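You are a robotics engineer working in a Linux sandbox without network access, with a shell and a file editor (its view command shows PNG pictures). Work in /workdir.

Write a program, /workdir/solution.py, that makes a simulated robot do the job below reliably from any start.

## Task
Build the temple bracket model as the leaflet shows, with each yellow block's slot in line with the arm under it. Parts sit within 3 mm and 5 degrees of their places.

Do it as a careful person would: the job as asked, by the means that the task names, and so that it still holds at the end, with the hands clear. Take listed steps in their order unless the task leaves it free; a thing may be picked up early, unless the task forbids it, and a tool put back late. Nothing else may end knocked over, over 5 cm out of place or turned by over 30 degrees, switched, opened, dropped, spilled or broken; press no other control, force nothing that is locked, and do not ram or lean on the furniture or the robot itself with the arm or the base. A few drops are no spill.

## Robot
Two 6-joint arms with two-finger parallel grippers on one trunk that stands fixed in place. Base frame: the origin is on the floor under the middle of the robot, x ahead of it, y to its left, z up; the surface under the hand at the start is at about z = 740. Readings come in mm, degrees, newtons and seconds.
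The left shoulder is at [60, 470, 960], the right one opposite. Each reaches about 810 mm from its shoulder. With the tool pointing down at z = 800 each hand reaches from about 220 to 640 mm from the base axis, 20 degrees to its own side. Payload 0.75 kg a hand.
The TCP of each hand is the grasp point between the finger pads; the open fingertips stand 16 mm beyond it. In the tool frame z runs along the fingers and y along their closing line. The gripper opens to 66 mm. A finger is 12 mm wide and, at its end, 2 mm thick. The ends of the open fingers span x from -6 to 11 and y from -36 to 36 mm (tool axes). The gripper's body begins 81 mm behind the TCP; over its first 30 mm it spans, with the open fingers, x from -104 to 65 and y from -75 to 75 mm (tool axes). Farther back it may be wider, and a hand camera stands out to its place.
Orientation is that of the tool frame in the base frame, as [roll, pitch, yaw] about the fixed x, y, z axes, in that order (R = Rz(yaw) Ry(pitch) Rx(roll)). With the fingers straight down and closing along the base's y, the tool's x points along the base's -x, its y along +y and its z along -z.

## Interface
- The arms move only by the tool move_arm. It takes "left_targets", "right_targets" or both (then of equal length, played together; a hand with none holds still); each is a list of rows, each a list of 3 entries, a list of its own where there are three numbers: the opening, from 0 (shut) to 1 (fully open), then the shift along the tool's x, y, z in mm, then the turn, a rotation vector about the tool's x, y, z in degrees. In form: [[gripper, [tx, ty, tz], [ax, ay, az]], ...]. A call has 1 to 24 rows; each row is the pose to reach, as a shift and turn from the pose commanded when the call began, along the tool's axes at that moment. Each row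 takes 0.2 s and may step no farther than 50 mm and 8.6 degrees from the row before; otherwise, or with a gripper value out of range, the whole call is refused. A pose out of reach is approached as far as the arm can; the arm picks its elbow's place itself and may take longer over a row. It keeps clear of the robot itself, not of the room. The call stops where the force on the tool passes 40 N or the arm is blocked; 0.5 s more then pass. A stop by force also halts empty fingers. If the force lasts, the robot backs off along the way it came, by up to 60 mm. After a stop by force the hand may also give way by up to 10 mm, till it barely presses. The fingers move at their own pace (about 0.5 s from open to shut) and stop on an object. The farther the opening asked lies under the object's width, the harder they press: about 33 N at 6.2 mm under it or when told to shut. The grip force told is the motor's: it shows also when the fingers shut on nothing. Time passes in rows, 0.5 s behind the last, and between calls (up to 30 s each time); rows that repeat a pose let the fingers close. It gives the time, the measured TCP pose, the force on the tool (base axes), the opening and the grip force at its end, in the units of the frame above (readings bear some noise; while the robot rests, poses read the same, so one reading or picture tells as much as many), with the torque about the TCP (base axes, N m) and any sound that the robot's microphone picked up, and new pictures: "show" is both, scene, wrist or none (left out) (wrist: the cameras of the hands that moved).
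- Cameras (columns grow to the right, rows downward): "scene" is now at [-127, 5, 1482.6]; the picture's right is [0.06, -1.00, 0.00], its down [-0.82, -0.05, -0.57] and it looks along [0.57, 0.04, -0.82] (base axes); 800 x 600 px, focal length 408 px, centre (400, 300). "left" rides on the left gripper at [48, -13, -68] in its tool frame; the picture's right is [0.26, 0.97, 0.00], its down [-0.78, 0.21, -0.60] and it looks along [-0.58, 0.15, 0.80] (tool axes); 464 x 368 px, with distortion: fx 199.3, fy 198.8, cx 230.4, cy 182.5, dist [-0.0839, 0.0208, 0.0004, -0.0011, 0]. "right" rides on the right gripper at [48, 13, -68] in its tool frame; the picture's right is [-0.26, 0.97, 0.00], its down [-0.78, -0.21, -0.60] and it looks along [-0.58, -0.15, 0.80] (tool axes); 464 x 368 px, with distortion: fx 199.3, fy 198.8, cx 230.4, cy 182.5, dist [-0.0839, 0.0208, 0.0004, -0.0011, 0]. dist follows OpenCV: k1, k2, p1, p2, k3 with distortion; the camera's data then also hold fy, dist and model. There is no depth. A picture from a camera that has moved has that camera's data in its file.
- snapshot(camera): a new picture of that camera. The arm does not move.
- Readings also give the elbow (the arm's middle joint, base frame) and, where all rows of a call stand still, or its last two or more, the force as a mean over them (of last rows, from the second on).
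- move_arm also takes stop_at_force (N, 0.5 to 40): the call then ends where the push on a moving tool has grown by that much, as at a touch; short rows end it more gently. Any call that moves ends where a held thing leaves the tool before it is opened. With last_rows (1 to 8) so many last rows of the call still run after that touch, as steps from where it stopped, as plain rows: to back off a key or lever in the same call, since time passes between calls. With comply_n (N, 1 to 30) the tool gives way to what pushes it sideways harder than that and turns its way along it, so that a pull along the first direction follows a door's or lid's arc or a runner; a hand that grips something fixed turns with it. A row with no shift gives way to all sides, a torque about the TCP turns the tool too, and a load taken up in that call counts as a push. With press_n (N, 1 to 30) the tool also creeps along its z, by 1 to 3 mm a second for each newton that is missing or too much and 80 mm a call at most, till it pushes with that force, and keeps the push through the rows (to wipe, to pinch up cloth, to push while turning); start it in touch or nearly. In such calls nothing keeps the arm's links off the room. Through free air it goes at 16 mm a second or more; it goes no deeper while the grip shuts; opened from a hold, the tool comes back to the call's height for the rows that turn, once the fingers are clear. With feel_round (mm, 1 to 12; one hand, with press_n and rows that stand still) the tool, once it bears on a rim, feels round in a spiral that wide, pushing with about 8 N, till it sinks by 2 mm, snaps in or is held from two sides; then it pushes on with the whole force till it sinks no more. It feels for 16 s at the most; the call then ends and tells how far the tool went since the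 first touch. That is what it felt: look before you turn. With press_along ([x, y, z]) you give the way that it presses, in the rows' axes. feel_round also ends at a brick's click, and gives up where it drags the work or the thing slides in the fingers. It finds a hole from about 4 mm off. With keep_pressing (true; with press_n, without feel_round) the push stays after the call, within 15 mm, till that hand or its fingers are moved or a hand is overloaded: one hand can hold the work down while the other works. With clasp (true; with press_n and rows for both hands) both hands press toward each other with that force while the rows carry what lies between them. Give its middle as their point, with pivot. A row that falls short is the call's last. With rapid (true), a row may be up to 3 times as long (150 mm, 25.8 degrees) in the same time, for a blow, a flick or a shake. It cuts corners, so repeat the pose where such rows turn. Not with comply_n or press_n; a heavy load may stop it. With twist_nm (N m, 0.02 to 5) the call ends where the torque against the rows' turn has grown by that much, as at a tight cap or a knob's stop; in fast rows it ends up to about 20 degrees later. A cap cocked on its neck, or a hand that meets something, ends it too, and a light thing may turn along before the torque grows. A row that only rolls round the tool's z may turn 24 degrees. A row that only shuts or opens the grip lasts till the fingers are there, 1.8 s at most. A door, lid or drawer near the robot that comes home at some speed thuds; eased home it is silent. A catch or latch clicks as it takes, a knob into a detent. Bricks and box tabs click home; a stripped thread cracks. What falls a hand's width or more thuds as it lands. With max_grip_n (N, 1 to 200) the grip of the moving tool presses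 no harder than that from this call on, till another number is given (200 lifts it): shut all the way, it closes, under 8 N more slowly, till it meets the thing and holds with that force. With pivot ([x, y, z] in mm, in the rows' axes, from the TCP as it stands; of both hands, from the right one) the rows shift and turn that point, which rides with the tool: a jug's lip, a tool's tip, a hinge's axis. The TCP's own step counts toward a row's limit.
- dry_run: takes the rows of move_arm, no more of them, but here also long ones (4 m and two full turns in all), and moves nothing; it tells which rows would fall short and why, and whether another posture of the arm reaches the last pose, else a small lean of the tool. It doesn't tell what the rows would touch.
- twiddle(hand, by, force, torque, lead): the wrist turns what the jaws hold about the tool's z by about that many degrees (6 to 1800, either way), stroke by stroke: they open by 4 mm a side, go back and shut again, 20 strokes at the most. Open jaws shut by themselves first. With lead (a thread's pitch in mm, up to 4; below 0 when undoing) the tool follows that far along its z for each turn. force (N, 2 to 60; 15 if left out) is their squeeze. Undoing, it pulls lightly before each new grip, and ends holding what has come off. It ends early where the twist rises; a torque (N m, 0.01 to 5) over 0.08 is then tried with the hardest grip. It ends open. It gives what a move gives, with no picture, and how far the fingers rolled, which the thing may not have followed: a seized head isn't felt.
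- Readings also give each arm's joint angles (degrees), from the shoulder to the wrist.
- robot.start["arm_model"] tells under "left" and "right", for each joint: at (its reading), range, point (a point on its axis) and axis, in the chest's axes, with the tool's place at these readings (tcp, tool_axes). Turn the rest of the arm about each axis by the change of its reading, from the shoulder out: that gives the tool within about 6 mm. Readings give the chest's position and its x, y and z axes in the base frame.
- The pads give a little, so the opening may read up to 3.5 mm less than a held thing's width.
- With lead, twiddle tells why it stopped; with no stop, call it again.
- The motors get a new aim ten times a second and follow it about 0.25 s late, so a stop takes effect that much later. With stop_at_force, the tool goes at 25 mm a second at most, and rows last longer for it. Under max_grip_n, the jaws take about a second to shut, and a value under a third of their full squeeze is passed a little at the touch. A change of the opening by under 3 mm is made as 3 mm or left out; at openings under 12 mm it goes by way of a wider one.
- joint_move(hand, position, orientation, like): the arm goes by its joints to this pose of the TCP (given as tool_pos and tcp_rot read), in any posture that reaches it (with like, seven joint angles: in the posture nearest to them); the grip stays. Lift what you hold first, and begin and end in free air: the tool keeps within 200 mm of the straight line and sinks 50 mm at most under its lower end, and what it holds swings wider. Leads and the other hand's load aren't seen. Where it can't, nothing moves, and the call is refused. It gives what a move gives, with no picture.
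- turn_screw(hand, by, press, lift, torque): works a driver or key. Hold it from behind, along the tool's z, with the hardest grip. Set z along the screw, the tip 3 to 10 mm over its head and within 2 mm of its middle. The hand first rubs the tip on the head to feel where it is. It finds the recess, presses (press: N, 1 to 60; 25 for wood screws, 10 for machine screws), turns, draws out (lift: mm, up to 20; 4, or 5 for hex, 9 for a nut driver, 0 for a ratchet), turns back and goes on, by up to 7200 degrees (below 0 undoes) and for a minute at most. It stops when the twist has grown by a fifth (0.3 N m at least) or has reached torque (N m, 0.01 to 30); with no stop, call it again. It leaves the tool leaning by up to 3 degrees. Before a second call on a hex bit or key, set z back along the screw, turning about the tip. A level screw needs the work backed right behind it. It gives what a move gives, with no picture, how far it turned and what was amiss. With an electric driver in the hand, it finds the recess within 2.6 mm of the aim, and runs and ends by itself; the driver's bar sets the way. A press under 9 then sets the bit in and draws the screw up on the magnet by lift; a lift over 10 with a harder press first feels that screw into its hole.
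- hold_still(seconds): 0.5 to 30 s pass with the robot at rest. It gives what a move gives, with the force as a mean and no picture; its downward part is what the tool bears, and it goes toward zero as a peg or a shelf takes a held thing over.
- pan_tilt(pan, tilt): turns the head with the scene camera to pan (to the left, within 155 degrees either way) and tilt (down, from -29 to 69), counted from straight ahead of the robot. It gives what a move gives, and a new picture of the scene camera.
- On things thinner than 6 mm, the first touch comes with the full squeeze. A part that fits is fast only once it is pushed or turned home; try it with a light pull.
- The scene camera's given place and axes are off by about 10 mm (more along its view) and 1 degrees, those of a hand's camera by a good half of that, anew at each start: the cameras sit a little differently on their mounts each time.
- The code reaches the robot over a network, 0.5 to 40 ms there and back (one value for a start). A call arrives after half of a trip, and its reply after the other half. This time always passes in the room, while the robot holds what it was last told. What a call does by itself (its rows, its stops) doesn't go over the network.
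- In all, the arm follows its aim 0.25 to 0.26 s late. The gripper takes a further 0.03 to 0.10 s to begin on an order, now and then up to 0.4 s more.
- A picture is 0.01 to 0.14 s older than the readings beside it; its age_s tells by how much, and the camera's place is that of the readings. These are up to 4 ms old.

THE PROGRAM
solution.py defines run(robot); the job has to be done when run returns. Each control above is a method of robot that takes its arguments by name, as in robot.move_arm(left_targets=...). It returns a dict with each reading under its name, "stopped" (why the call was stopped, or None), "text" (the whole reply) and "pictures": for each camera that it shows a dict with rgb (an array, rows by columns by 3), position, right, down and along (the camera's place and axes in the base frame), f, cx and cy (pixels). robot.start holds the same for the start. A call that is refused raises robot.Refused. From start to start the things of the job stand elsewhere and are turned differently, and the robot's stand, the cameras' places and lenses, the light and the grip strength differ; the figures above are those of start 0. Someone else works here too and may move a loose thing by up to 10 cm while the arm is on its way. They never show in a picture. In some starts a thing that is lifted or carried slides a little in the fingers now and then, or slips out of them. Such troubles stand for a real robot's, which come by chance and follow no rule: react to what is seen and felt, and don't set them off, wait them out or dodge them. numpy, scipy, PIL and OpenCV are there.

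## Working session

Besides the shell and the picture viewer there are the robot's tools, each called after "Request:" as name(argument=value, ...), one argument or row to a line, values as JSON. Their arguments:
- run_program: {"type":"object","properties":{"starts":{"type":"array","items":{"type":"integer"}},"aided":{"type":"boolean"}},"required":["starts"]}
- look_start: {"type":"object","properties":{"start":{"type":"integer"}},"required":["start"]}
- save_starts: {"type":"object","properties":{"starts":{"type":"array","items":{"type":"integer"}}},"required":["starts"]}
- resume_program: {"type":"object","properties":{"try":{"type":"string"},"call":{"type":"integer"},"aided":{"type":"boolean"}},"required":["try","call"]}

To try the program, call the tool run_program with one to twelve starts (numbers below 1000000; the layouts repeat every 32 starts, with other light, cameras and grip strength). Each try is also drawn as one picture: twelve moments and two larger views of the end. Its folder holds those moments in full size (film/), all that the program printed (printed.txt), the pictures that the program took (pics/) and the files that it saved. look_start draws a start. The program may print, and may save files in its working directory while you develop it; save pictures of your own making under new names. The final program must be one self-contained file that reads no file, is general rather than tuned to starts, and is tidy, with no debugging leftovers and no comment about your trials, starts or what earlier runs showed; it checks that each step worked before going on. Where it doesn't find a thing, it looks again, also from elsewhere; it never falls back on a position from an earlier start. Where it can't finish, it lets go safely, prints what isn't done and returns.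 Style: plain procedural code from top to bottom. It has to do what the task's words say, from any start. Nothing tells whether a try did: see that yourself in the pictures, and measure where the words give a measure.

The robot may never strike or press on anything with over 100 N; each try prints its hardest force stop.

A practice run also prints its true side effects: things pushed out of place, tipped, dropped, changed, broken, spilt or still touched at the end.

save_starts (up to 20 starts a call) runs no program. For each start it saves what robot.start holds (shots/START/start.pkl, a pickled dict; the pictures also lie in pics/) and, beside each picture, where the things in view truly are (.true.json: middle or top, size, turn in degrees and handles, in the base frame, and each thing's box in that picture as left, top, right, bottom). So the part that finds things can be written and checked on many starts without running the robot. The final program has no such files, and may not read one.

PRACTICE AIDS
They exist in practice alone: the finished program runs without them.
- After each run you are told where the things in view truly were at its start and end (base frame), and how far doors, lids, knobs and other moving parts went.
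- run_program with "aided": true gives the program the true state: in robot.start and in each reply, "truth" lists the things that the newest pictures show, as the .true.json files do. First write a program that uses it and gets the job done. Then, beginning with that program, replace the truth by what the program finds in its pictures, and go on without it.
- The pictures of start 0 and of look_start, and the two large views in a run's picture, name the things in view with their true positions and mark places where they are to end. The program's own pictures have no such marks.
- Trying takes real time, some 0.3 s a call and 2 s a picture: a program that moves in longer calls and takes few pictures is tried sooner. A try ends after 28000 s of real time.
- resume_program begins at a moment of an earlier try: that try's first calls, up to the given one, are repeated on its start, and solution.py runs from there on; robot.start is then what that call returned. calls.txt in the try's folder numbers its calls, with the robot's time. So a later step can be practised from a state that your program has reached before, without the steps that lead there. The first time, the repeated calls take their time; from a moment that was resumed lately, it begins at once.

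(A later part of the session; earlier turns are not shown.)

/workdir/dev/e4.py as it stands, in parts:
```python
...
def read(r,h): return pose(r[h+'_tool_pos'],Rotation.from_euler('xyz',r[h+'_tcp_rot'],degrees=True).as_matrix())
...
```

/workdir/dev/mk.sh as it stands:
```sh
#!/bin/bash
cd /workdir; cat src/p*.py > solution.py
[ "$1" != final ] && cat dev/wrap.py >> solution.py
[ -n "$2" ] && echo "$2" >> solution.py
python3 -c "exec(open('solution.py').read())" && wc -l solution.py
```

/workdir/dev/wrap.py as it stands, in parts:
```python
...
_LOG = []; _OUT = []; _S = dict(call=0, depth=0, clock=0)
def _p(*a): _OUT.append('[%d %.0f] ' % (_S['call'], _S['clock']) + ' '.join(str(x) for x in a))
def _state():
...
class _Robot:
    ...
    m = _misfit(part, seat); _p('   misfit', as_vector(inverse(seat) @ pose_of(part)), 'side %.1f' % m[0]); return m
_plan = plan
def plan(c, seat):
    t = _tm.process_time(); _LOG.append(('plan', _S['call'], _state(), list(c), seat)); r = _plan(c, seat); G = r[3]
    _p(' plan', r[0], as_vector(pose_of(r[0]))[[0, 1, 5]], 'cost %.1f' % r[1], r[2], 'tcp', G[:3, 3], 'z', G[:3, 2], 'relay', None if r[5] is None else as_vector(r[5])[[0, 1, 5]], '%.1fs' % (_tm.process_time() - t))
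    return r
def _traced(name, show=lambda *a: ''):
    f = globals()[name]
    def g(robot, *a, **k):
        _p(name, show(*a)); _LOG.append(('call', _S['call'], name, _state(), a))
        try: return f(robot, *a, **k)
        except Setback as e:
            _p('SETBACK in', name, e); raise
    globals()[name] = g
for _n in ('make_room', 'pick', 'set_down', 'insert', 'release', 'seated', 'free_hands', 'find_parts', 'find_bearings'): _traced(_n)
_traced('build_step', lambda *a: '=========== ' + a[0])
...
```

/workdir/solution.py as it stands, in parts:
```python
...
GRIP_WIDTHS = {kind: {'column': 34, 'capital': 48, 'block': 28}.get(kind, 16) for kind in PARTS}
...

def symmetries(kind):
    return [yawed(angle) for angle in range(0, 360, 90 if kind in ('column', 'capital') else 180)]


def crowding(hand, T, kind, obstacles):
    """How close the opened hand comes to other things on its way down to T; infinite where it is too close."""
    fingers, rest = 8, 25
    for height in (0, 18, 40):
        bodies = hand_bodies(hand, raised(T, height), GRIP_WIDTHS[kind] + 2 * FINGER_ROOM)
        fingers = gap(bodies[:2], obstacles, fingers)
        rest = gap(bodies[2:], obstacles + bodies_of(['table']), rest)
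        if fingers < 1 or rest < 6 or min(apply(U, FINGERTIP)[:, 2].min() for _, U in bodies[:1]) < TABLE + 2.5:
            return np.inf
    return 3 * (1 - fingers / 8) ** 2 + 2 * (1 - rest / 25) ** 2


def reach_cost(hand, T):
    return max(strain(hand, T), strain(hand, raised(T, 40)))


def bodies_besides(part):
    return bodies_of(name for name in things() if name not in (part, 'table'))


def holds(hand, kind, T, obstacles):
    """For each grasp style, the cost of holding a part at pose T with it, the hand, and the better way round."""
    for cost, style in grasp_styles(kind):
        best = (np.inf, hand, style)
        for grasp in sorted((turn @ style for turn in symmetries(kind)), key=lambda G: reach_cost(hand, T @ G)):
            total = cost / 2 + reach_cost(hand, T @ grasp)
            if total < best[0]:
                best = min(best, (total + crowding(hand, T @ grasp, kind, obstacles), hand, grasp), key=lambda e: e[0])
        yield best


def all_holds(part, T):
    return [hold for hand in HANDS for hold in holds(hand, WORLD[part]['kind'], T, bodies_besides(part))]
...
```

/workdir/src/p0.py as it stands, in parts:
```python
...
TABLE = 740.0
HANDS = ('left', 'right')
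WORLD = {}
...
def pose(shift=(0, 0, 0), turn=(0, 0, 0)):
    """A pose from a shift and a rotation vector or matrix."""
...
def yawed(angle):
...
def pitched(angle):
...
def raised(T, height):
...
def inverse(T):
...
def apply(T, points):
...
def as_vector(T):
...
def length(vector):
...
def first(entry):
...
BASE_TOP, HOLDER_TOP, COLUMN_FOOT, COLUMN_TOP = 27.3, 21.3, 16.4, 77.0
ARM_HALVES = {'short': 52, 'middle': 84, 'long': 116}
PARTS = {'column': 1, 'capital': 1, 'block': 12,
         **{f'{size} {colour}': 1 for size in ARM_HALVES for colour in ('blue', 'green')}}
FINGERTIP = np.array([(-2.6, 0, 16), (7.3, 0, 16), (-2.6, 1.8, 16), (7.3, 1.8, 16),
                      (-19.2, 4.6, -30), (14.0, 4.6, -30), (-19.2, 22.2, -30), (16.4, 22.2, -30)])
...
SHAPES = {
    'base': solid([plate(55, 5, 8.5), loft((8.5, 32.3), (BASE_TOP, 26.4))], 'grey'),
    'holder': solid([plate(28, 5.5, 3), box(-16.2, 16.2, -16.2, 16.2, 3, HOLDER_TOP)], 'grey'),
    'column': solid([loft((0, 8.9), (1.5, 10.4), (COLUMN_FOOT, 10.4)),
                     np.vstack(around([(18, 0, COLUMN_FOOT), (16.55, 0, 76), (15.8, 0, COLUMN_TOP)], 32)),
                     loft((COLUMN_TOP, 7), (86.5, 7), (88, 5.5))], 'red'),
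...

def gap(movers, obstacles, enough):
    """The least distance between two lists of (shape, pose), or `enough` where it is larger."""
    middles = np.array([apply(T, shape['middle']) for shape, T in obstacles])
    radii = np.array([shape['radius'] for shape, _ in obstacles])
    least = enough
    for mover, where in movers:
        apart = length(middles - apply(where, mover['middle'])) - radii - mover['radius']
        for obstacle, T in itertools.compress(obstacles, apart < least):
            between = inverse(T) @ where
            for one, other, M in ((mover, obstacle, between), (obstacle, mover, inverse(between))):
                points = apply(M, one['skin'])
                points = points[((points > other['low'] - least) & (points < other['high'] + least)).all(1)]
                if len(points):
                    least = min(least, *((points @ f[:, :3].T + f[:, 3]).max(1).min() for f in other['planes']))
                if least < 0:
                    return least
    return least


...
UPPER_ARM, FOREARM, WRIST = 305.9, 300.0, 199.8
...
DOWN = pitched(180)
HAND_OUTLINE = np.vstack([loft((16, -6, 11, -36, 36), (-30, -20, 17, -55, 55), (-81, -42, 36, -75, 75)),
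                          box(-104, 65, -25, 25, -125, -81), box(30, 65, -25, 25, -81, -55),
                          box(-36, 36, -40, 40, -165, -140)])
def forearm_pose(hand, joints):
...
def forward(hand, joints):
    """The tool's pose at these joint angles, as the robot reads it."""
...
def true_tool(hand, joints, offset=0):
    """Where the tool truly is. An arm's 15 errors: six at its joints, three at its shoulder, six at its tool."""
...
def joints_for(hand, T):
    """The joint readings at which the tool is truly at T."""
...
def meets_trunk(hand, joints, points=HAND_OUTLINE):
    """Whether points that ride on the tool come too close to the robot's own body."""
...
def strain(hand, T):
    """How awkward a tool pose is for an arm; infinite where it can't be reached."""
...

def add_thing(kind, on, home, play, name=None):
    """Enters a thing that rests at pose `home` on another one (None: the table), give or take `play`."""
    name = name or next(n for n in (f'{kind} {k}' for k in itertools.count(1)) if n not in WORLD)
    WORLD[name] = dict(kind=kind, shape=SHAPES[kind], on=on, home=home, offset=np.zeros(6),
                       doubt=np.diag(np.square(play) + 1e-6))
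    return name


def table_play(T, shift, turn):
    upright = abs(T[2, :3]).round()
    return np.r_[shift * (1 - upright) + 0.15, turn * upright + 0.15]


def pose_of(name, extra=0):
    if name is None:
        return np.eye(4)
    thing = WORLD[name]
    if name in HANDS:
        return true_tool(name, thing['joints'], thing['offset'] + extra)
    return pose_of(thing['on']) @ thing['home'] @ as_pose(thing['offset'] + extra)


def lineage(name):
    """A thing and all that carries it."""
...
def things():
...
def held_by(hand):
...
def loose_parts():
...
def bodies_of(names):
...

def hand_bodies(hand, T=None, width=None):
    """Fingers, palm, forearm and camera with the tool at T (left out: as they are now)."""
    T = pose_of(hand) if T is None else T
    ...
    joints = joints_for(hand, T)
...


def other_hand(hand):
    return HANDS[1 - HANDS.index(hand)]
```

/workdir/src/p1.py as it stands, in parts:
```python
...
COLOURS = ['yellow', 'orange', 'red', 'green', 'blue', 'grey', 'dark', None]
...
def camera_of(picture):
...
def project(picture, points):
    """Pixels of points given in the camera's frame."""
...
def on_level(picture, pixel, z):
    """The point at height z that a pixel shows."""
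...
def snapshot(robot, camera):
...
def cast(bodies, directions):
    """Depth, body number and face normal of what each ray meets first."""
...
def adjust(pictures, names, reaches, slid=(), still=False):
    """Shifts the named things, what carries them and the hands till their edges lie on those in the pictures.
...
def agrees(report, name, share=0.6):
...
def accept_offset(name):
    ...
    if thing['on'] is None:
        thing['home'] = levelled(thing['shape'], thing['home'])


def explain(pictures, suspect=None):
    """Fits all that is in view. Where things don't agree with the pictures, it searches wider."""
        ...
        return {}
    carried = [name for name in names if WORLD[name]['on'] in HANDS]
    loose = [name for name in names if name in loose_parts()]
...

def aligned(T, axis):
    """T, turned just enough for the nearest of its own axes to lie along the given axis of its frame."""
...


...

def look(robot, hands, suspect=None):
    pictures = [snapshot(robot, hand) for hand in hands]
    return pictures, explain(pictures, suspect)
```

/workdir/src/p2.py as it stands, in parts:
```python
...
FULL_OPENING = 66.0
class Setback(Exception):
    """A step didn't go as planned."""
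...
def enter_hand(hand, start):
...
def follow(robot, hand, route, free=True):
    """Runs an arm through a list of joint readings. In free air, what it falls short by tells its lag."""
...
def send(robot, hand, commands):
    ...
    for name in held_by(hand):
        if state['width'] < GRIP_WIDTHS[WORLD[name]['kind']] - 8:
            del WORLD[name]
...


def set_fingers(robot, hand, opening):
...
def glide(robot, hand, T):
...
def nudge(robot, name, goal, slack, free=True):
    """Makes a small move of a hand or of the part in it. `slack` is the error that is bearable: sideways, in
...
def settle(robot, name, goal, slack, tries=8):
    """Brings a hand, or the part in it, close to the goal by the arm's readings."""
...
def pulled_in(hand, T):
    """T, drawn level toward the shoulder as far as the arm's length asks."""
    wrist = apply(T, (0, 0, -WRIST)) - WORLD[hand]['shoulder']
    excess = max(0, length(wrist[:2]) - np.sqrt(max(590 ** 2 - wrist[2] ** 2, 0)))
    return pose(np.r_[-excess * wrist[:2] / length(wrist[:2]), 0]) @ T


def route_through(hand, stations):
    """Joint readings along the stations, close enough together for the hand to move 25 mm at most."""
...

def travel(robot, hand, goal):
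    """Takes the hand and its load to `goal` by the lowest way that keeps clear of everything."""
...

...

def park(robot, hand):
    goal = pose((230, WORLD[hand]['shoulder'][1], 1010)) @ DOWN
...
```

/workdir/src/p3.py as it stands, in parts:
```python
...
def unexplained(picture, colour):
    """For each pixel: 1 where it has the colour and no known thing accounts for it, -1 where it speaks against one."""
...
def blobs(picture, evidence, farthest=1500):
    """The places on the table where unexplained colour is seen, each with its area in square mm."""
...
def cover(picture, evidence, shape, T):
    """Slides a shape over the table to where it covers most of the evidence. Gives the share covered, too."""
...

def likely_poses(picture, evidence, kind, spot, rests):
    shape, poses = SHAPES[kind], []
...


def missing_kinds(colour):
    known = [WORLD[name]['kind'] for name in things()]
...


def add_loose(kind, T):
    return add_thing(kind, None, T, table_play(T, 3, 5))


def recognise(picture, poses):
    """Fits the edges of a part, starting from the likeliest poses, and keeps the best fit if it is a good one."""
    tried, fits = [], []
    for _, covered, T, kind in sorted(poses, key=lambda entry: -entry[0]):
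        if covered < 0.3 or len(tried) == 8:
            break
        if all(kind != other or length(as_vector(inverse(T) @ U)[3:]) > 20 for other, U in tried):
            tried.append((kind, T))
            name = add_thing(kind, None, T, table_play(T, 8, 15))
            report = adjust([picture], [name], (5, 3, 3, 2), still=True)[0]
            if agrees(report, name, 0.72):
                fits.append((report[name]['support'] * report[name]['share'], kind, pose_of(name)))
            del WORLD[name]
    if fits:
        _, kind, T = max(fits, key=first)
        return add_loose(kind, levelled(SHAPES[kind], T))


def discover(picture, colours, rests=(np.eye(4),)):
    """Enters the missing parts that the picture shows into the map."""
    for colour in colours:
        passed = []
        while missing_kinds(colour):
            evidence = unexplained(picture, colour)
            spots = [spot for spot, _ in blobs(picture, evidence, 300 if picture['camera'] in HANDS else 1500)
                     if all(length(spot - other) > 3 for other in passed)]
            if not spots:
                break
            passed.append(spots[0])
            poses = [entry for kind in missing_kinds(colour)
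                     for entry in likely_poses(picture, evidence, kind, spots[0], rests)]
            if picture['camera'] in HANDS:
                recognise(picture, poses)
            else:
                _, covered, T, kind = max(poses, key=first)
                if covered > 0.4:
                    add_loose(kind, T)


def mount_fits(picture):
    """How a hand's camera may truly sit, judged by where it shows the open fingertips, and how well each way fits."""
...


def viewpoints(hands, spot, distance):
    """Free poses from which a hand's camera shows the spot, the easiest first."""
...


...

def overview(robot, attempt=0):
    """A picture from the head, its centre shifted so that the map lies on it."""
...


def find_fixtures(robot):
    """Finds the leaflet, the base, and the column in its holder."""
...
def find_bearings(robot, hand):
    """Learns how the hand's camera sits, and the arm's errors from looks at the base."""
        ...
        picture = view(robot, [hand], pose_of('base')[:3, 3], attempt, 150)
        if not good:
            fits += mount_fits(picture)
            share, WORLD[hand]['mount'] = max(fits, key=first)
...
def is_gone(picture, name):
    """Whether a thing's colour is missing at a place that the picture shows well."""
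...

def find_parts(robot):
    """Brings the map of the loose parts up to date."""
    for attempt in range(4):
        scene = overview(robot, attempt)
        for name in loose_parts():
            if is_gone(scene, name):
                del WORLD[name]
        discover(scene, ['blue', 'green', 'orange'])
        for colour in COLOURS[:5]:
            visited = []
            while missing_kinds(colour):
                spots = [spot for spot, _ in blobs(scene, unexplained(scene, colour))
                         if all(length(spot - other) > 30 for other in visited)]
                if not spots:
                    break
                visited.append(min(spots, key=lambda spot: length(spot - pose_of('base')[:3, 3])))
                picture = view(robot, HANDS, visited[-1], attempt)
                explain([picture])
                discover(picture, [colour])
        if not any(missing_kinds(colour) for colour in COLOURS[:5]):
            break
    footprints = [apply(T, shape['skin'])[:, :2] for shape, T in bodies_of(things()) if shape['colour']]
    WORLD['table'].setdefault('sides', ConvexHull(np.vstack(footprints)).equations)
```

```bash
cd /workdir && cp -r src src_c5 && python3 - <<'E'
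def edit(f,*pairs):
    s=open(f).read()
    for a,b in pairs:
        assert s.count(a)==1,(f,s.count(a),a)
        s=s.replace(a,b)
    open(f,'w').write(s)
def cut(f,a,b):
    s=open(f).read(); i=s.index(a); return s[i:s.index(b,i) if b else None]

f='src/p0.py'
edit(f,
('''def gap(movers''','''def symmetries(kind):
    return [yawed(angle) for angle in range(0, 360, 90 if kind in ('column', 'capital') else 180)]


def rests(kind):
    """The ways in which a part can lie on the table, upright first."""
    tilts = {'block': (61.7, 90), 'capital': (59.7, 90), 'column': (91.4,)}.get(kind, (90,))
    turns = {'block': (0, 90), 'column': range(0, 90, 15)}.get(kind, (0,))
    tipped = [pose(turn=(tilt, 0, 0)) @ yawed(turn) for tilt in tilts for turn in turns]
    return [np.eye(4)] + tipped + [pose(turn=(180, 0, 0))] * (kind != 'column')


def aligned(T, own, axis):
    """T, turned just enough for the nearest of its `own` directions to lie along an axis of its frame."""
    directions = own @ T[:3, :3].T
    cross = np.cross(directions[directions[:, axis].argmax()], np.eye(3)[axis])
    turn = cross * np.degrees(np.arcsin(length(cross))) / max(length(cross), 1e-9)
    return pose(T[:3, 3], pose(turn=turn)[:3, :3] @ T[:3, :3])


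def levelled(kind, T):
    """T with the part lying flat on the table."""
    T = aligned(T, np.array([(rest @ turn)[2, :3] for rest in rests(kind) for turn in symmetries(kind)]), 2)
    return raised(T, TABLE - apply(T, SHAPES[kind]['skin'])[:, 2].min())


def is_upright(T):
    return T[2, 2] > 0.9


def grip_width(kind, grasp):
    """How wide a part is between the fingers, with the tool at pose `grasp` on it."""
    return {'column': 34, 'capital': 48, 'block': 28}.get(kind, 20 if abs(grasp[2, 1]) > 0.7 else 16)


def gap(movers'''),
(cut(f,'def add_thing','def pose_of'),'''def add_thing(kind, on, home, play, name=None):
    """Enters a thing that rests at pose `home` on another one (None: the table), give or take `play`.

    On the table and in a hand the play counts along their axes, elsewhere along the thing's own.
    """
    name = name or next(n for n in (f'{kind} {k}' for k in itertools.count(1)) if n not in WORLD)
    axes = np.kron(np.eye(2), home[:3, :3] if on is None or on in HANDS else np.eye(3))
    WORLD[name] = dict(kind=kind, shape=SHAPES[kind], on=on, home=home, offset=np.zeros(6),
                       doubt=axes.T @ np.diag(np.square(play) + 1e-6) @ axes)
    return name


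def table_play(shift, turn):
    return shift, shift, 0.15, 0.15, 0.15, turn


'''),
(cut(f,'def hand_bodies','def other_hand'),'''def gripper_bodies(hand, T, width):
    """Fingers, palm and camera with the tool at T."""
    return [(SHAPES['finger +'], T @ pose((0, width / 2, 0))), (SHAPES['finger -'], T @ pose((0, -width / 2, 0))),
            (SHAPES['palm'], T), (SHAPES['camera'], T @ WORLD[hand]['mount'])]


def hand_bodies(hand, T=None, width=None):
    """Gripper and forearm with the tool at T (left out: as they are now)."""
    T = pose_of(hand) if T is None else T
    joints = joints_for(hand, T)
    forearm = T @ inverse(forward(hand, joints)) @ forearm_pose(hand, joints)
    return gripper_bodies(hand, T, width or WORLD[hand]['width']) + [(SHAPES['forearm'], forearm)]


'''))

f='src/p1.py'
edit(f,
(cut(f,'def aligned','def look('),''),
("levelled(thing['shape'], thing['home'])","levelled(thing['kind'], thing['home'])"),
("carried = [name for name in names if WORLD[name]['on'] in HANDS]","carried = [name for name in names if WORLD[name]['on'] == pictures[0]['camera']]"),
("""    pictures = [snapshot(robot, hand) for hand in hands]
    return pictures, explain(pictures, suspect)""","""    return explain([snapshot(robot, hand) for hand in hands], suspect)"""))

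f='src/p2.py'
edit(f,
("state['width'] < GRIP_WIDTHS[WORLD[name]['kind']] - 8","state['width'] < grip_width(WORLD[name]['kind'], inverse(WORLD[name]['home'])) - 8"),
("""    wrist = apply(T, (0, 0, -WRIST)) - WORLD[hand]['shoulder']
    excess""","""    wrist = apply(T, (0, 0, -WRIST)) - WORLD[hand]['shoulder'] - WORLD[hand]['error'][6:9]
    excess"""),
(cut(f,'def travel','def park'),'''def surroundings(hand):
    return bodies_of(name for name in things() if name not in held_by(hand)) + hand_bodies(other_hand(hand))


def room_at(hand, T, obstacles):
    """How close the hand and its load would come to the obstacles with the tool at T, up to 30 mm."""
    load = [(WORLD[name]['shape'], T @ WORLD[name]['home']) for name in held_by(hand)]
    return gap(hand_bodies(hand, T, max(WORLD[hand]['width'], WORLD[hand]['opening'])) + load, obstacles, 30)


def ways(hand, start, goal):
    """Lists of stations that lead to the goal: directly, then ever higher, then swerving toward the robot."""
    yield [goal]
    exits, entries = ([[T], [T, T @ pose((0, 0, -70))], [T, pose((-90, 0, 0)) @ T]] for T in (start, goal))
    for swerve, rise, out, back in itertools.product((0, 40, 140), (0, 40, 80, 130, 190, 250), exits, entries):
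        level = max(out[-1][2, 3], back[-1][2, 3]) + rise
        top = [pulled_in(hand, raised(T, level - T[2, 3])) for T in (out[-1], back[-1])]
        if swerve:
            turn = true_tool(hand, (joints_for(hand, top[0]) + joints_for(hand, top[1])) / 2)[:3, :3]
            top.insert(1, pose((top[0][:3, 3] + top[1][:3, 3]) / 2 - (swerve, 0, 0), turn))
        yield out[1:] + top + back[::-1]


def travel(robot, hand, goal):
    """Takes the hand and its load to `goal` by the first way that keeps clear of everything, or by the clearest."""
    start, obstacles = pose_of(hand), surroundings(hand)
    outline = np.vstack([HAND_OUTLINE] + [apply(WORLD[name]['home'], WORLD[name]['shape']['skin']) for name in held_by(hand)])
    ends = [(T[:3, 3], room_at(hand, T, obstacles)) for T in (start, goal)]
    least, best = 0.7, None
    for stations in ways(hand, start, goal):
        if least == 0 or any(strain(hand, station) == np.inf for station in stations[:-1]):
            continue
        route, shortfall = route_through(hand, stations), 0
        for joints in route:
            T = true_tool(hand, joints)
            wanted = min(30, *(room + 0.25 * length(T[:3, 3] - end) - 3 for end, room in ends))
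            shortfall = max(shortfall, meets_trunk(hand, joints, outline),
                            (wanted - room_at(hand, T, obstacles)) / (max(wanted, 0) + 3))
            if shortfall >= least:
                break
        else:
            least, best = shortfall, route
    if best is None:
        raise Setback(f'the {hand} hand has no free way')
    follow(robot, hand, best)


def withdraw(robot, hand):
    """Moves a hand up a little, or back along its fingers where that leaves clearly more room."""
    start, obstacles = pose_of(hand), surroundings(hand)
    up, back = pulled_in(hand, raised(start, 38)), start @ pose((0, 0, -38))
    glide(robot, hand, back if room_at(hand, back, obstacles) > room_at(hand, up, obstacles) + 8 else up)


'''))

f='src/p3.py'
edit(f,
(cut(f,'def likely_poses','def missing_kinds'),'''def likely_poses(picture, evidence, kind, spot, tipped):
    """Poses of a part near a spot, each with the area and the share of it that the evidence covers."""
    shape, poses = SHAPES[kind], []
    pixel = project(picture, apply(inverse(camera_of(picture)), spot))
    for rest in rests(kind)[:None if tipped else 1]:
        for yaw in range(0, 180 if abs(rest[2, 2]) > 0.9 else 360, 15 if shape['radius'] < 55 else 6):
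            T = levelled(kind, yawed(yaw) @ rest)
            middle = apply(T, shape['middle'])
            poses.append(cover(picture, evidence, shape, pose(on_level(picture, pixel, middle[2]) - middle) @ T) + (kind,))
    return poses


'''),
(cut(f,'def add_loose','def mount_fits'),'''def recognise(picture, poses):
    """Fits the edges of a part, starting from the likeliest poses of each way to lie, and keeps the best fit if
    it is a good one."""
    tried, fits = [], []
    for _, covered, T, kind in sorted(poses, key=first, reverse=True):
        alike = [U for other, U in tried if other == kind and length(U[2, :3] - T[2, :3]) < 0.1]
        if covered > 0.3 and len(alike) < 6 and all(length(as_vector(inverse(T) @ U)[3:]) > 20 for U in alike):
            tried.append((kind, T))
            name = add_thing(kind, None, T, table_play(8, 15))
            report = adjust([picture], [name], (5, 3, 3, 2), still=True)[0]
            if agrees(report, name, 0.72):
                fits.append((report[name]['support'] * report[name]['share'], kind, pose_of(name)))
            del WORLD[name]
    if fits:
        _, kind, T = max(fits, key=first)
        add_thing(kind, None, levelled(kind, T), table_play(3, 5))


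def discover(picture, colours, tipped=False):
    """Enters the missing parts that the picture shows into the map."""
    for colour in colours:
        passed = []
        while missing_kinds(colour):
            evidence = unexplained(picture, colour)
            spots = [spot for spot, _ in blobs(picture, evidence, 300 if picture['camera'] in HANDS else 1500)
                     if all(length(spot - other) > 3 for other in passed)]
            if not spots:
                break
            passed.append(spots[0])
            poses = [entry for kind in missing_kinds(colour)
                     for entry in likely_poses(picture, evidence, kind, spots[0], tipped)]
            if picture['camera'] in HANDS:
                recognise(picture, poses)
            else:
                _, covered, T, kind = max(poses, key=first)
                if covered > 0.4:
                    add_thing(kind, None, T, table_play(3, 5))


'''),
(cut(f,'def viewpoints','def overview'),'''def viewpoints(hands, spot, distance, tilts=(0, 15, 30, 45, 60), more=()):
    """Poses from which a hand's camera shows the spot, the easiest first. They keep clear of the map's things
    and of `more` bodies."""
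    obstacles = bodies_of(things()) + list(more)
    views = []
    for hand, heading, tilt, farther in itertools.product(hands, range(-120, 121, 20), tilts, (0, 50)):
        T = pose(spot, (0, 0, heading)) @ pitched(-tilt) @ DOWN @ pose((0, 0, -distance - farther))
        views.append((strain(hand, T) + ((tilt - tilts[0]) / 50) ** 2 + farther / 50, hand, T))
    for cost, hand, T in sorted(views, key=first):
        if cost < np.inf and gap(hand_bodies(hand, T, FULL_OPENING), obstacles, 35) >= 35:
            to_camera = inverse(T @ WORLD[hand]['mount'])
            seen = apply(to_camera, spot)
            depth = cast([(shape, to_camera @ U) for shape, U in obstacles], seen[None] / seen[2])[0][0]
            if depth > seen[2] - 40:
                yield hand, T


def view(robot, hands, spot, attempt=0, distance=130):
    """Looks at a spot with a hand camera, if one gets there; each further attempt comes from another side."""
    chosen = []
    for hand, T in viewpoints(hands, spot, distance):
        if all(hand != other or length(as_vector(inverse(T) @ U)[3:]) > 35 for other, U in chosen):
            chosen.append((hand, T))
        if len(chosen) > attempt:
            break
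    if chosen:
        hand, T = chosen[attempt % len(chosen)]
        park(robot, other_hand(hand))
        WORLD[hand]['opening'] = FULL_OPENING
        travel(robot, hand, T)
        return snapshot(robot, hand)


'''),
("""        if not good:
            fits""","""        if picture is None:
            break
        if not good:
            fits"""),
(cut(f,'def find_parts',None),'''def find_parts(robot):
    """Brings the map of the loose parts up to date. All stand upright at first; later one may have fallen."""
    later, base = 'sides' in WORLD['table'], pose_of('base')[:3, 3]
    for attempt in range(4):
        scene = overview(robot, attempt)
        for name in loose_parts():
            if is_gone(scene, name):
                del WORLD[name]
        discover(scene, [] if later else ['blue', 'green', 'orange'])
        hidden = [base + (x, y, 10) for x, y in ((110, 0), (60, 130), (60, -130), (-100, 0))] if attempt else []
        for colour in COLOURS[:5]:
            visited = []
            while missing_kinds(colour):
                seen = sorted((spot for spot, _ in blobs(scene, unexplained(scene, colour))), key=lambda s: length(s - base))
                spots = [spot for spot in seen + hidden if all(length(spot - other) > 30 for other in visited)]
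                if not spots:
                    break
                visited.append(spots[0])
                picture = view(robot, HANDS, spots[0], attempt)
                if picture:
                    explain([picture])
                    discover(picture, [colour], later)
        if not any(missing_kinds(colour) for colour in COLOURS[:5]):
            break
    footprints = [apply(T, shape['skin'])[:, :2] for shape, T in bodies_of(things()) if shape['colour']]
    WORLD['table'].setdefault('sides', ConvexHull(np.vstack(footprints)).equations)
'''))
E
cat > src/p4.py <<'E'


# ---------------------------------------------------------------- choosing grasps

FINGER_ROOM = 6.0
TRIED = []


def reaching(along, tips, tilt):
    """The tool's pose with its pads at x = `along`, closing along y, and the fingertips at height `tips`."""
    T = pitched(-tilt) @ DOWN
    return pose((along - apply(T, (2.3, 0, 9))[0], 0, tips - apply(T, FINGERTIP)[:, 2].min())) @ T


def upright_styles(kind):
    """Poses of the tool on a part, each with a cost. The fingers close on two of its upright sides."""
    tilts = (-45, -30, -15, 0, 10, 20, 30, 38, 45, 52)
    if kind == 'block':
        sites = [(0, 0, 0, 4.5), (0.8, 90, 0, 3.5)]
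    elif kind in ('column', 'capital'):
        sites, tilts = [(0, 0, 0, 55 if kind == 'column' else 8)], tilts + (-60, 60, 70)
    else:
        sites = [(along / 100 + (along / 60) ** 4 + tips / 20, 0, side * along, tips)
                 for along in (17, 26, 36, 44, 60, 76, 92) if along < SHAPES[kind]['high'][0]
                 for side in (1, -1) for tips in (5, 10.5)]
    return [(cost + ((tilt - 10) / 50) ** 2, yawed(heading) @ reaching(along, tips, tilt))
            for (cost, heading, along, tips), tilt in itertools.product(sites, tilts)]


def lying_styles(kind, up):
    """The same for a part that has tipped over; `up` is the vertical in its frame."""
    centre, closings, sites = (0, 0, 50 if kind == 'column' else 14 if kind == 'capital' else 10), np.eye(3)[:2], [0]
    if kind == 'column':
        closings = np.cross([up], (0, 0, 1))
    elif kind not in ('block', 'capital'):
        closings = np.eye(3)[1:]
        sites = [along for along in (-58, -40, -26, -17, 17, 26, 40, 58) if abs(along) < SHAPES[kind]['high'][0] - 25]
    styles = []
    for closing, along, tilt in itertools.product(np.r_[closings, -closings], sites, (-30, -15, 0, 15, 30, 45)):
        if abs(closing @ up) < 0.4:
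            closing, ahead = (axis / length(axis) for axis in (closing, np.cross(closing, up)))
            frame = pose(centre, np.c_[ahead, closing, np.cross(ahead, closing)])
            styles.append(((along / 60) ** 2 + ((tilt - 10) / 50) ** 2, frame @ reaching(along, -4, tilt)))
    return styles


def crowding(hand, T, width, obstacles):
    """How close the opened hand comes to other things on its way down to T; infinite where it is too close."""
    fingers, rest = 8, 25
    for height in (0, 18, 40):
        bodies = hand_bodies(hand, raised(T, height), width + 2 * FINGER_ROOM)
        fingers = gap(bodies[:2], obstacles, fingers)
        rest = gap(bodies[2:], obstacles + bodies_of(['table']), rest)
        if fingers < 1 or rest < 6 or apply(bodies[0][1], FINGERTIP)[:, 2].min() < TABLE + 2.5:
            return np.inf
    return 3 * (1 - fingers / 8) ** 2 + 2 * (1 - rest / 25) ** 2


def reach_cost(hand, T):
    return max(strain(hand, T), strain(hand, raised(T, 40)))


def bodies_besides(part):
    return bodies_of(name for name in things() if name not in (part, 'table'))


def manner(hand, grasp):
    """What tells one way of holding a part from another: the hand, its tilt and how deep it reaches."""
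    return hand, *grasp[2].round(1)


def holds(kind, T, obstacles):
    """For each hand and style: the cost of holding a part at pose T so, the hand, and the better way round.

    What has been tried in vain costs more.
    """
    styles, turns = (upright_styles(kind), symmetries(kind)) if is_upright(T) else (lying_styles(kind, T[2, :3]), [np.eye(4)])
    for hand, (cost, style) in itertools.product(HANDS, styles):
        best = (np.inf, hand, style)
        for grasp in sorted((turn @ style for turn in turns), key=lambda G: reach_cost(hand, T @ G)):
            total = cost / 2 + TRIED.count(manner(hand, style)) / 2 + reach_cost(hand, T @ grasp)
            if total < best[0]:
                best = min(best, (total + crowding(hand, T @ grasp, grip_width(kind, grasp), obstacles), hand, grasp), key=first)
        yield best


def cheapest(options, count):
    return sorted((option for option in options if option[0] < np.inf), key=first)[:count]


def on_table(shape, T):
    """Whether a shape lies among the places where things stood at first, and so clear of the table's edges."""
    sides = WORLD['table']['sides']
    return (apply(T, shape['skin'])[:, :2] @ sides[:, :2].T + sides[:, 2]).max() < 3


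def free_places(part, rest, room):
    """Poses on the table at which a part that lies as in `rest` has so much room all round."""
    kind, shape, obstacles = WORLD[part]['kind'], WORLD[part]['shape'], bodies_besides(part)
    x, y = pose_of('base')[:2, 3]
    for spot in itertools.product(x + np.arange(-200, 100, room + 4), y + np.arange(-390, 391, room + 6)):
        if gap([(SHAPES['block'], pose((*spot, TABLE)))], obstacles, room) >= room:
            for heading in range(0, 360 // len(symmetries(kind)) if is_upright(rest) else 360, 30):
                T = levelled(kind, pose((*spot, 0), (0, 0, heading)) @ rest)
                if on_table(shape, T) and gap([(shape, T)], obstacles, room) >= room:
                    yield T


def plan_relay(part, picks, places, room, later=()):
    """A carry to a free spot where one of the `places` holds can take the part up again, also when the `later`
    bodies have been added."""
    kind, obstacles = WORLD[part]['kind'], bodies_besides(part)
    options, plans = [], []
    for T in free_places(part, np.eye(4), room):
        down, up = (cheapest([(cost + reach_cost(hand, T @ turn @ grasp), hand, grasp, turn @ grasp)
                              for cost, hand, grasp in choices for turn in symmetries(kind)], 1)
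                    for choices in (picks, places))
        if down and up:
            options.append((down[0][0] + up[0][0], T, down[0], up[0]))
    for cost, T, (_, hand, grasp, relabelled), (_, taker, _, taken) in cheapest(options, 400):
        if plans and cost > min(plans, key=first)[0]:
            break
        width = grip_width(kind, grasp)
        cost += crowding(hand, T @ relabelled, width, obstacles) + crowding(taker, T @ taken, width, obstacles + list(later))
        plans.append((cost, [(pick, hand, grasp, relabelled), (set_down, T)]))
    return cheapest(plans, 1)


def leave_room(kind, giver, given, taken):
    """Whether two hands can hold a part at once with these grasps, and each can back off along its fingers."""
    for backs in ((0, 0), (20, 0), (0, 20), (45, 0), (0, 45)):
        one, other = (gripper_bodies(hand, grasp @ pose((0, 0, -back)), grip_width(kind, grasp) + 2 * FINGER_ROOM)
                      for hand, grasp, back in zip((giver, other_hand(giver)), (given, taken), backs))
        if gap(one[2:], other, 18) < 18 or gap(one[:2], other[2:], 18) < 18 or gap(one[:2], other[:2], 4) < 4:
            return False
    return True


def meeting_pose(part, giver, given, taken):
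    """A pose of the part in free air at which both hands reach their grasps, with its cost."""
    taker, obstacles, options = other_hand(giver), bodies_besides(part) + bodies_of(['table']), []
    for turn, spot in itertools.product(Rotation.random(150, 0).as_matrix(), ((300, 0, 960), (330, 0, 1080))):
        T = pose(spot, turn)
        cost = strain(giver, T @ given) + (spot[2] - 960) / 200
        if cost < 3:
            options.append((cost + max(strain(taker, T @ taken @ pose((0, 0, -back))) for back in (0, 65)), T))
    for cost, T in cheapest(options, 20):
        giving = hand_bodies(giver, T @ given)
        taking = [body for back in (0, 65) for body in hand_bodies(taker, T @ taken @ pose((0, 0, -back)), FULL_OPENING)]
        if gap(giving + taking + [(WORLD[part]['shape'], T)], obstacles, 40) >= 40 and gap(giving[4:], taking, 40) >= 40:
            return cost, T
    return np.inf, None


def plan_handover(part, picks, places):
    """A carry in which one hand passes the part to the other, to go on to its seat or to be set down upright."""
    kind = WORLD[part]['kind']
    takes = [(cost, hand, grasp, []) for cost, hand, grasp in places]
    if not is_upright(pose_of(part)):
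        takes += [(cost + 2, hand, grasp, [(put_away,)]) for hand in HANDS for cost, grasp in upright_styles(kind)
                  if -0.6 < grasp[2, 0] < 0.75]
    pairs = [(taking + giving, giver, given, turn @ grasp, grasp, then)
             for (giving, giver, given), (taking, taker, grasp, then) in itertools.product(picks, takes) if giver != taker
             for turn in symmetries(kind) if given[:3, 2] @ (turn @ grasp)[:3, 2] < 0.3]
    plans = []
    for cost, giver, given, taken, relabelled, then in cheapest(pairs, 3000):
        if len(plans) < 8 and leave_room(kind, giver, given, taken):
            strained, T = meeting_pose(part, giver, given, taken)
            plans += cheapest([(cost + strained, [(pick, giver, given, given), (hand_over, T, taken, relabelled)] + then)], 1)
    return cheapest(plans, 1)


def plan(candidates, seat):
    """The next carry toward a seat: the part, and its moves, each a function with its further arguments."""
    kind = WORLD[candidates[0]]['kind']
    at_seat = list(holds(kind, seat, bodies_besides(candidates[0])))
    places = cheapest(at_seat, 60)
    for part in candidates if places else ():
        at_part = list(holds(kind, pose_of(part), bodies_besides(part)))
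        picks, plans = cheapest(at_part, 40), []
        if picks and is_upright(pose_of(part)):
            plans = cheapest([(taken[0] + left[0], [(pick, *taken[1:], left[2])]) for taken, left in zip(at_part, at_seat)], 1)
            detour = 6.5 if kind == 'column' else 1.5
            if not plans or plans[0][0] > picks[0][0] + places[0][0] + detour:
                relays = plan_relay(part, picks[:3], places[:4], 22) or ([] if plans else plan_relay(part, picks[:3], places[:4], 9))
                plans += [(cost + detour, moves) for cost, moves in relays]
        plans = plans or plan_handover(part, picks, places)
        if plans:
            return part, cheapest(plans, 1)[0][1]
    raise Setback(f'no grasp on the {kind} is free')


def model_before(step):
    """The model's bodies as they will stand when a step is due."""
    poses, bodies = {'base': pose_of('base')}, []
    for name, kind, carrier, home, _ in itertools.takewhile(lambda other: other[0] != step[0], leaflet_steps()):
        poses[name] = poses[carrier] @ home
        bodies.append((SHAPES[kind], poses[name]))
    return bodies


def hemmed_in(part, step):
    """Whether the model will have left no easy grasp on a loose part when a step is due."""
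    obstacles = model_before(step) + bodies_of(['leaflet', 'base'])
    return not any(cost < 2.5 for cost, *_ in holds(WORLD[part]['kind'], pose_of(part), obstacles))
E
cat > src/p5.py <<'E'


# ---------------------------------------------------------------- carrying parts

HAND_PLAY = (1.5, 0.4, 1.5, 1, 3, 1)


def move_in_map(part, on, T, play, name=None):
    """Enters a part anew: at pose T, carried by `on`."""
    kind = WORLD.pop(part)['kind']
    return add_thing(kind, on, inverse(pose_of(on)) @ T, play, name)


def forget(part):
    """Takes a part out of the map, with all that it carries, unless a hand holds it."""
    if WORLD[part]['on'] not in HANDS:
        for name in [name for name in things() if part in lineage(name)]:
            del WORLD[name]


def tool_for(part, T):
    """The tool's pose that brings a held part to T."""
    return T @ inverse(WORLD[part]['home'])


def see_held(robot, hands, part):
    if not agrees(look(robot, hands), part, 0.45):
        raise Setback(f'the {part} is not seen in the fingers')


def grip(robot, part, hand, grasp, relabelled, away):
    """Closes a hand on a part, coming from the direction `away`. From then on its grasp counts as `relabelled`,
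    which is the same grasp on the part turned into itself."""
    def backed(distance):
        return pose(distance * away) @ pose_of(part) @ grasp

    width = grip_width(WORLD[part]['kind'], grasp)
    sunk = (apply(pose_of(part), WORLD[part]['shape']['skin']) @ away).max() - (apply(backed(0), FINGERTIP) @ away).min()
    clear = min(sunk, 36) + 6
    TRIED.append(manner(hand, grasp))
    WORLD[hand]['opening'] = min(width + 2 * FINGER_ROOM, FULL_OPENING)
    travel(robot, hand, backed(clear + 25))
    for distance, slack in ((clear, (1.5, 4, 2)), (1.5, (1.5, 3, 2))):
        if not agrees(look(robot, [hand], part), part, 0.55):
            forget(part)
            raise Setback(f'the {part} is not where it was')
        settle(robot, hand, backed(distance), slack)
    look(robot, [hand])
    settle(robot, hand, backed(0.5), (1.3, 1.7, 1.5))
    set_fingers(robot, hand, 0)
    if not width - 4.5 < WORLD[hand]['width'] < width + 2:
        forget(part)
        raise Setback(f'the fingers did not close on the {part}')
    in_hand = aligned(inverse(pose_of(hand)) @ pose_of(part) @ grasp @ inverse(relabelled), relabelled[None, :3, 1], 1)
    in_hand[1, 3] -= apply(in_hand, relabelled[:3, 3])[1]
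    return move_in_map(part, hand, pose_of(hand) @ in_hand, HAND_PLAY)


def open_fingers(robot, hand, width):
    for room in (2, FINGER_ROOM):
        set_fingers(robot, hand, width + 2 * room)


def pick(robot, part, hand, grasp, relabelled):
    park(robot, other_hand(hand))
    part = grip(robot, part, hand, grasp, relabelled, np.array([0, 0, 1]))
    glide(robot, hand, raised(pose_of(hand), 35))
    see_held(robot, [hand], part)
    return part


def hand_over(robot, part, T, grasp, relabelled):
    """Passes a held part to the other hand, with the part at pose T."""
    giver = WORLD[part]['on']
    width = grip_width(WORLD[part]['kind'], inverse(WORLD[part]['home']))
    travel(robot, giver, tool_for(part, T))
    see_held(robot, [giver], part)
    part = grip(robot, part, other_hand(giver), grasp, relabelled, -(pose_of(part) @ grasp)[:3, 2])
    open_fingers(robot, giver, width)
    glide(robot, giver, pose_of(giver) @ pose((0, 0, -45)))
    park(robot, giver)
    see_held(robot, [other_hand(giver)], part)
    return part


def release(robot, part, on, T, play, name=None):
    """Lets a held part go, which is then at pose T and carried by `on`."""
    hand, width = WORLD[part]['on'], grip_width(WORLD[part]['kind'], inverse(WORLD[part]['home']))
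    part = move_in_map(part, on, T, play, name)
    open_fingers(robot, hand, width)
    glide(robot, hand, raised(pose_of(hand), 38))
    return part


def set_down(robot, part, T):
    """Leaves a held part on the table at pose T."""
    hand = WORLD[part]['on']
    travel(robot, hand, raised(tool_for(part, T), 30))
    look(robot, [hand])
    settle(robot, part, raised(T, 6), (3, 3, 2))
    for push in range(5):
        if pose_of(part)[2, 3] < T[2, 3] + 1.5:
            break
        nudge(robot, part, raised(T, -push), (3, 1, 2), free=False)
    part = release(robot, part, None, levelled(WORLD[part]['kind'], pose_of(part)), table_play(3, 5))
    look(robot, [hand], part)
    return part


def put_away(robot, part):
    """Leaves a held part on a free spot of the table, upright if the grasp allows that."""
    hand, kind, grasp = WORLD[part]['on'], WORLD[part]['kind'], inverse(WORLD[part]['home'])
    obstacles = bodies_besides(part)
    for rest, room, turn in itertools.product(rests(kind), (22, 9), symmetries(kind)):
        tool = levelled(kind, rest @ turn) @ grasp
        if abs(tool[2, 1]) < 0.2 and tool[2, 2] < -0.55:
            lift = max(0, TABLE + 4 - apply(tool, FINGERTIP)[:, 2].min())
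            places = [raised(T, lift) for T in free_places(part, rest @ turn, room)]
            places = cheapest([(reach_cost(hand, T @ grasp), T) for T in places], 60)
            places = cheapest([(cost + crowding(hand, T @ grasp, grip_width(kind, grasp), obstacles), T) for cost, T in places], 1)
            if places:
                return set_down(robot, part, places[0][1])
    raise Setback(f'there is no room to put the {part} down')


def carry(robot, part, moves):
    for move, *arguments in moves:
        part = move(robot, part, *arguments)
    return part


def free_hands(robot):
    """Takes both hands clear. What they hold is left on the table."""
    for hand in sorted(HANDS, key=held_by):
        if not held_by(hand) and WORLD[hand]['opening'] == 0:
            set_fingers(robot, hand, WORLD[hand]['width'] + 2 * FINGER_ROOM)
        if room_at(hand, pose_of(hand), surroundings(hand)) < 20:
            withdraw(robot, hand)
        for part in held_by(hand):
            put_away(robot, part)
        park(robot, hand)
E
cat > src/p6.py <<'E'


# ---------------------------------------------------------------- building

SEAT_PLAY = {kind: {'column': (0.3, 0.3, 0.7, 0.4, 0.4, 1.2), 'capital': (0.3, 0.3, 0.7, 0.5, 0.5, 1.5),
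                    'block': (0.3, 0.3, 0.3, 0.7, 0.7, 3)}.get(kind, (1.2, 0.4, 0.4, 0.5, 0.6, 0.7)) for kind in PARTS}


def leaflet_steps():
    """Name, kind, carrier, pose on the carrier, and the depth by which the part sinks into its joint."""
    steps = [('the column', 'column', 'base', pose((0, 0, BASE_TOP - COLUMN_FOOT)), COLUMN_FOOT),
             ('the capital', 'capital', 'the column', pose((0, 0, COLUMN_TOP)), 11)]
    below = None
    for size, half in ARM_HALVES.items():
        for colour, heading in (('blue', 90), ('green', 0)):
            joint = (f'the {below} {colour}', pose((0, 0, 30))) if below else ('the capital', pose((0, 0, 17), (0, 0, heading)))
            steps.append((f'the {size} {colour}', f'{size} {colour}', *joint, 10 if colour == 'green' else 8 if below else 12))
        for end, colour, side in (('far', 'green', 1), ('right', 'blue', -1), ('left', 'blue', 1), ('near', 'green', -1)):
            steps.append((f'the {end} block on the {size} {colour}', 'block', f'the {size} {colour}',
                          pose((side * (half - 12), 0, 20)), 6))
        below = size
    return steps


def steps_left():
    return [step for step in leaflet_steps() if not WORLD.get(step[0], {}).get('seated')]


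def misfit(part, seat):
    """How far a part is off its seat: sideways at its joints, in height, and in angle."""
    span = max(0, WORLD[part]['shape']['high'][0] - 44)
    off = inverse(seat) @ pose_of(part)
    shifts = apply(off, [(span, 0, 0), (-span, 0, 0)]) - [(span, 0, 0), (-span, 0, 0)]
    return abs(shifts[:, :2]).max(), off[2, 3], length(as_vector(off)[3:])


def squared(T):
    """T, turned about the column till its sides run parallel to the base's."""
    base = pose_of('base')
    on_base = inverse(base) @ T
    return base @ yawed(45 - (np.degrees(np.arctan2(on_base[1, 0], on_base[0, 0])) + 45) % 90) @ on_base


def watch(robot, part, seat):
    """Brings the free hand to where its camera shows an arm's seat from the side, since the hand that holds
    the arm sees only along it. Gives the hands to look with."""
    hand = WORLD[part]['on']
    if WORLD[part]['shape']['colour'] in ('blue', 'green'):
        busy = [body for height in (0, 45, 80) for body in hand_bodies(hand, raised(tool_for(part, seat), height), 30)]
        for helper, T in viewpoints([other_hand(hand)], apply(seat, (0, 0, 18)), 120, (55, 45, 65), busy):
            if abs(T[:3, 1] @ seat[:3, 0]) > 0.7:
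                WORLD[helper]['opening'] = FULL_OPENING
                travel(robot, helper, T)
                return [hand, helper] if agrees(look(robot, [helper]), part, 0.5) else [hand]
    return [hand]


def insert(robot, part, carrier, home, depth):
    """Lines a held part up over its joint and lowers it in, looking after each move. Gives the hands that looked.

    The model gives way to a push of a newton, so the hand goes only a little beyond where the part stops. A part
    that stops on the chamfers of its joint slides home when it is let go; only a green arm would tip off them.
    The joints have play, so a part that has entered is used to turn the model square.
    """
    green = WORLD[part]['shape']['colour'] == 'green'
    hover = 24 if green else depth + 4
    tilt = 0.45 + 40 / WORLD[part]['shape']['radius']
    travel(robot, WORLD[part]['on'], raised(tool_for(part, pose_of(carrier) @ home), hover + 18))
    see_held(robot, [WORLD[part]['on']], part)
    hands = watch(robot, part, pose_of(carrier) @ home)
    rest, before, stalls, corrections = None, np.inf, 0, 0
    for _ in range(36):
        seat = pose_of(carrier) @ home
        side, height, angle = misfit(part, seat)
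        rest = seat if rest is None or height > depth + 1.5 else rest
        level = pose_of(part)[2, 3] - rest[2, 3]
        stalls = stalls + 1 if height > before - 1 else 0
        blocked = stalls >= 2 or height - level > 2.5
        entered = height < depth - 2.5
        if height < 2.5 or blocked and entered:
            if corrections == 4 or misfit(part, squared(rest))[0] < 0.9:
                return hands
            corrections += 1
            nudge(robot, part, raised(squared(rest), max(level, 1)), (0.5, 2, tilt / 2), free=False)
        elif blocked and not green and side < 1.4 and height < depth - 0.3:
            return hands
        elif not blocked and entered:
            nudge(robot, part, raised(squared(rest), max(0.5, level - 7)), (0.7, 1.5, tilt), free=False)
            before = height
        elif not blocked and side < (1.5 if height < depth + 1 else 1) and angle < 1.5 * tilt and height < hover + 4:
            nudge(robot, part, raised(rest, max(depth - 4, level - 9)), (0.7, 1.5, tilt), free=False)
            before = height
        else:
            settle(robot, part, raised(rest, hover if height > hover - 6 else depth + 4), (0.7, 2.5, tilt))
            before = np.inf
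        see_held(robot, hands, part)
    raise Setback(f'the {part} does not go into its joint')


def seated(robot, hands, name):
    """Whether a part that was just let go sits in its place. If not, the map shows it as it lies."""
    thing = WORLD[name]
    play, thing['doubt'] = thing['doubt'], np.diag(np.square([3, 3, 4, 8, 8, 8.0]))
    found = agrees(look(robot, hands, name), name)
    for attempt in range(3):
        side, height, angle = misfit(name, pose_of(thing['on']) @ thing['home'])
        if found and side < 1.8 and abs(height) < 2.5 and angle < 4:
            thing.update(doubt=play, seated=True)
            return True
        if attempt == 2 or found and (attempt or len(hands) == 2):
            break
        picture = view(robot, HANDS, apply(pose_of(name), thing['shape']['middle']), attempt)
        found = picture and agrees(explain([picture], name), name)
    if not found:
        forget(name)
        raise Setback(f'{name} is not seen in its place')
    return False


def make_room(robot):
    """Moves the parts that the growing model would hem in to open spots, as soon as there are any."""
    for part in loose_parts():
        kind = WORLD[part]['kind']
        due = [step for step in steps_left() if step[1] == kind]
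        if due and kind != steps_left()[0][1] and is_upright(pose_of(part)) and hemmed_in(part, due[0]):
            picks = cheapest(holds(kind, pose_of(part), bodies_besides(part)), 3)
            later = [(0, hand, cheapest(upright_styles(kind), 1)[0][1]) for hand in HANDS]
            for cost, moves in plan_relay(part, picks, later, 22, model_before(due[-1])):
                if cost < picks[0][0] + 1.5:
                    carry(robot, part, moves)
                    TRIED.clear()


def build_step(robot, name, kind, carrier, home, depth):
    candidates = [name] if name in WORLD else sorted(
        (n for n in things() if WORLD[n]['kind'] == kind and 'base' not in lineage(n)),
        key=lambda n: (not hemmed_in(n, leaflet_steps()[-1]), length(pose_of(n)[:2, 3] - pose_of('base')[:2, 3])))
    if not candidates:
        raise Setback(f'no {kind} was found')
    for _ in range(6):
        part = carry(robot, *plan(candidates, pose_of(carrier) @ home))
        if WORLD[part]['on'] in HANDS:
            hands = insert(robot, part, carrier, home, depth)
            part = release(robot, part, carrier, pose_of(carrier) @ home, SEAT_PLAY[kind], name)
            if seated(robot, hands, name):
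                TRIED.clear()
                return
        candidates = [part]
    raise Setback(f'{name} does not stay in its place')


def run(robot):
    WORLD.clear()
    for hand in HANDS:
        enter_hand(hand, robot.start)
    add_thing('table', None, pose((0, 0, TABLE)), np.zeros(6), 'table')
    for _ in range(10):
        try:
            free_hands(robot)
            if 'base' not in WORLD:
                find_fixtures(robot)
            for hand in HANDS:
                if not WORLD[hand]['known']:
                    find_bearings(robot, hand)
            find_parts(robot)
            for step in steps_left():
                make_room(robot)
                build_step(robot, *step)
            break
        except (Setback, robot.Refused) as setback:
            print(f'{setback}; looking again')
    free_hands(robot)
E
python3 - <<'E'
s=open('/workdir/dev/wrap.py').read()
a=s.index('_plan = plan'); b=s.index('def _traced')
s=s[:a]+'''_plan = plan
def plan(c, seat):
    t = _tm.process_time(); _LOG.append(('plan', _S['call'], _state(), list(c), seat)); r = _plan(c, seat); G = r[1][0][2]
    _p(' plan', r[0], as_vector(pose_of(r[0]))[[0, 1, 5]], 'up', pose_of(r[0])[2, :3], r[1][0][1], 'tcp', G[:3, 3], 'z', G[:3, 2], [(m[0].__name__, str(m[1][:3, 3]) if len(m) > 1 else '') for m in r[1][1:]], '%.1fs' % (_tm.process_time() - t))
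    return r
'''+s[b:]
s=s.replace("    globals()[name] = g\n","    g.__name__ = name; globals()[name] = g\n")
s=s.replace("('make_room', 'pick',","('make_room', 'hand_over', 'put_away', 'watch', 'pick',")
open('/workdir/dev/wrap.py','w').write(s)
E
dev/mk.sh
```

```text
1786 solution.py
```

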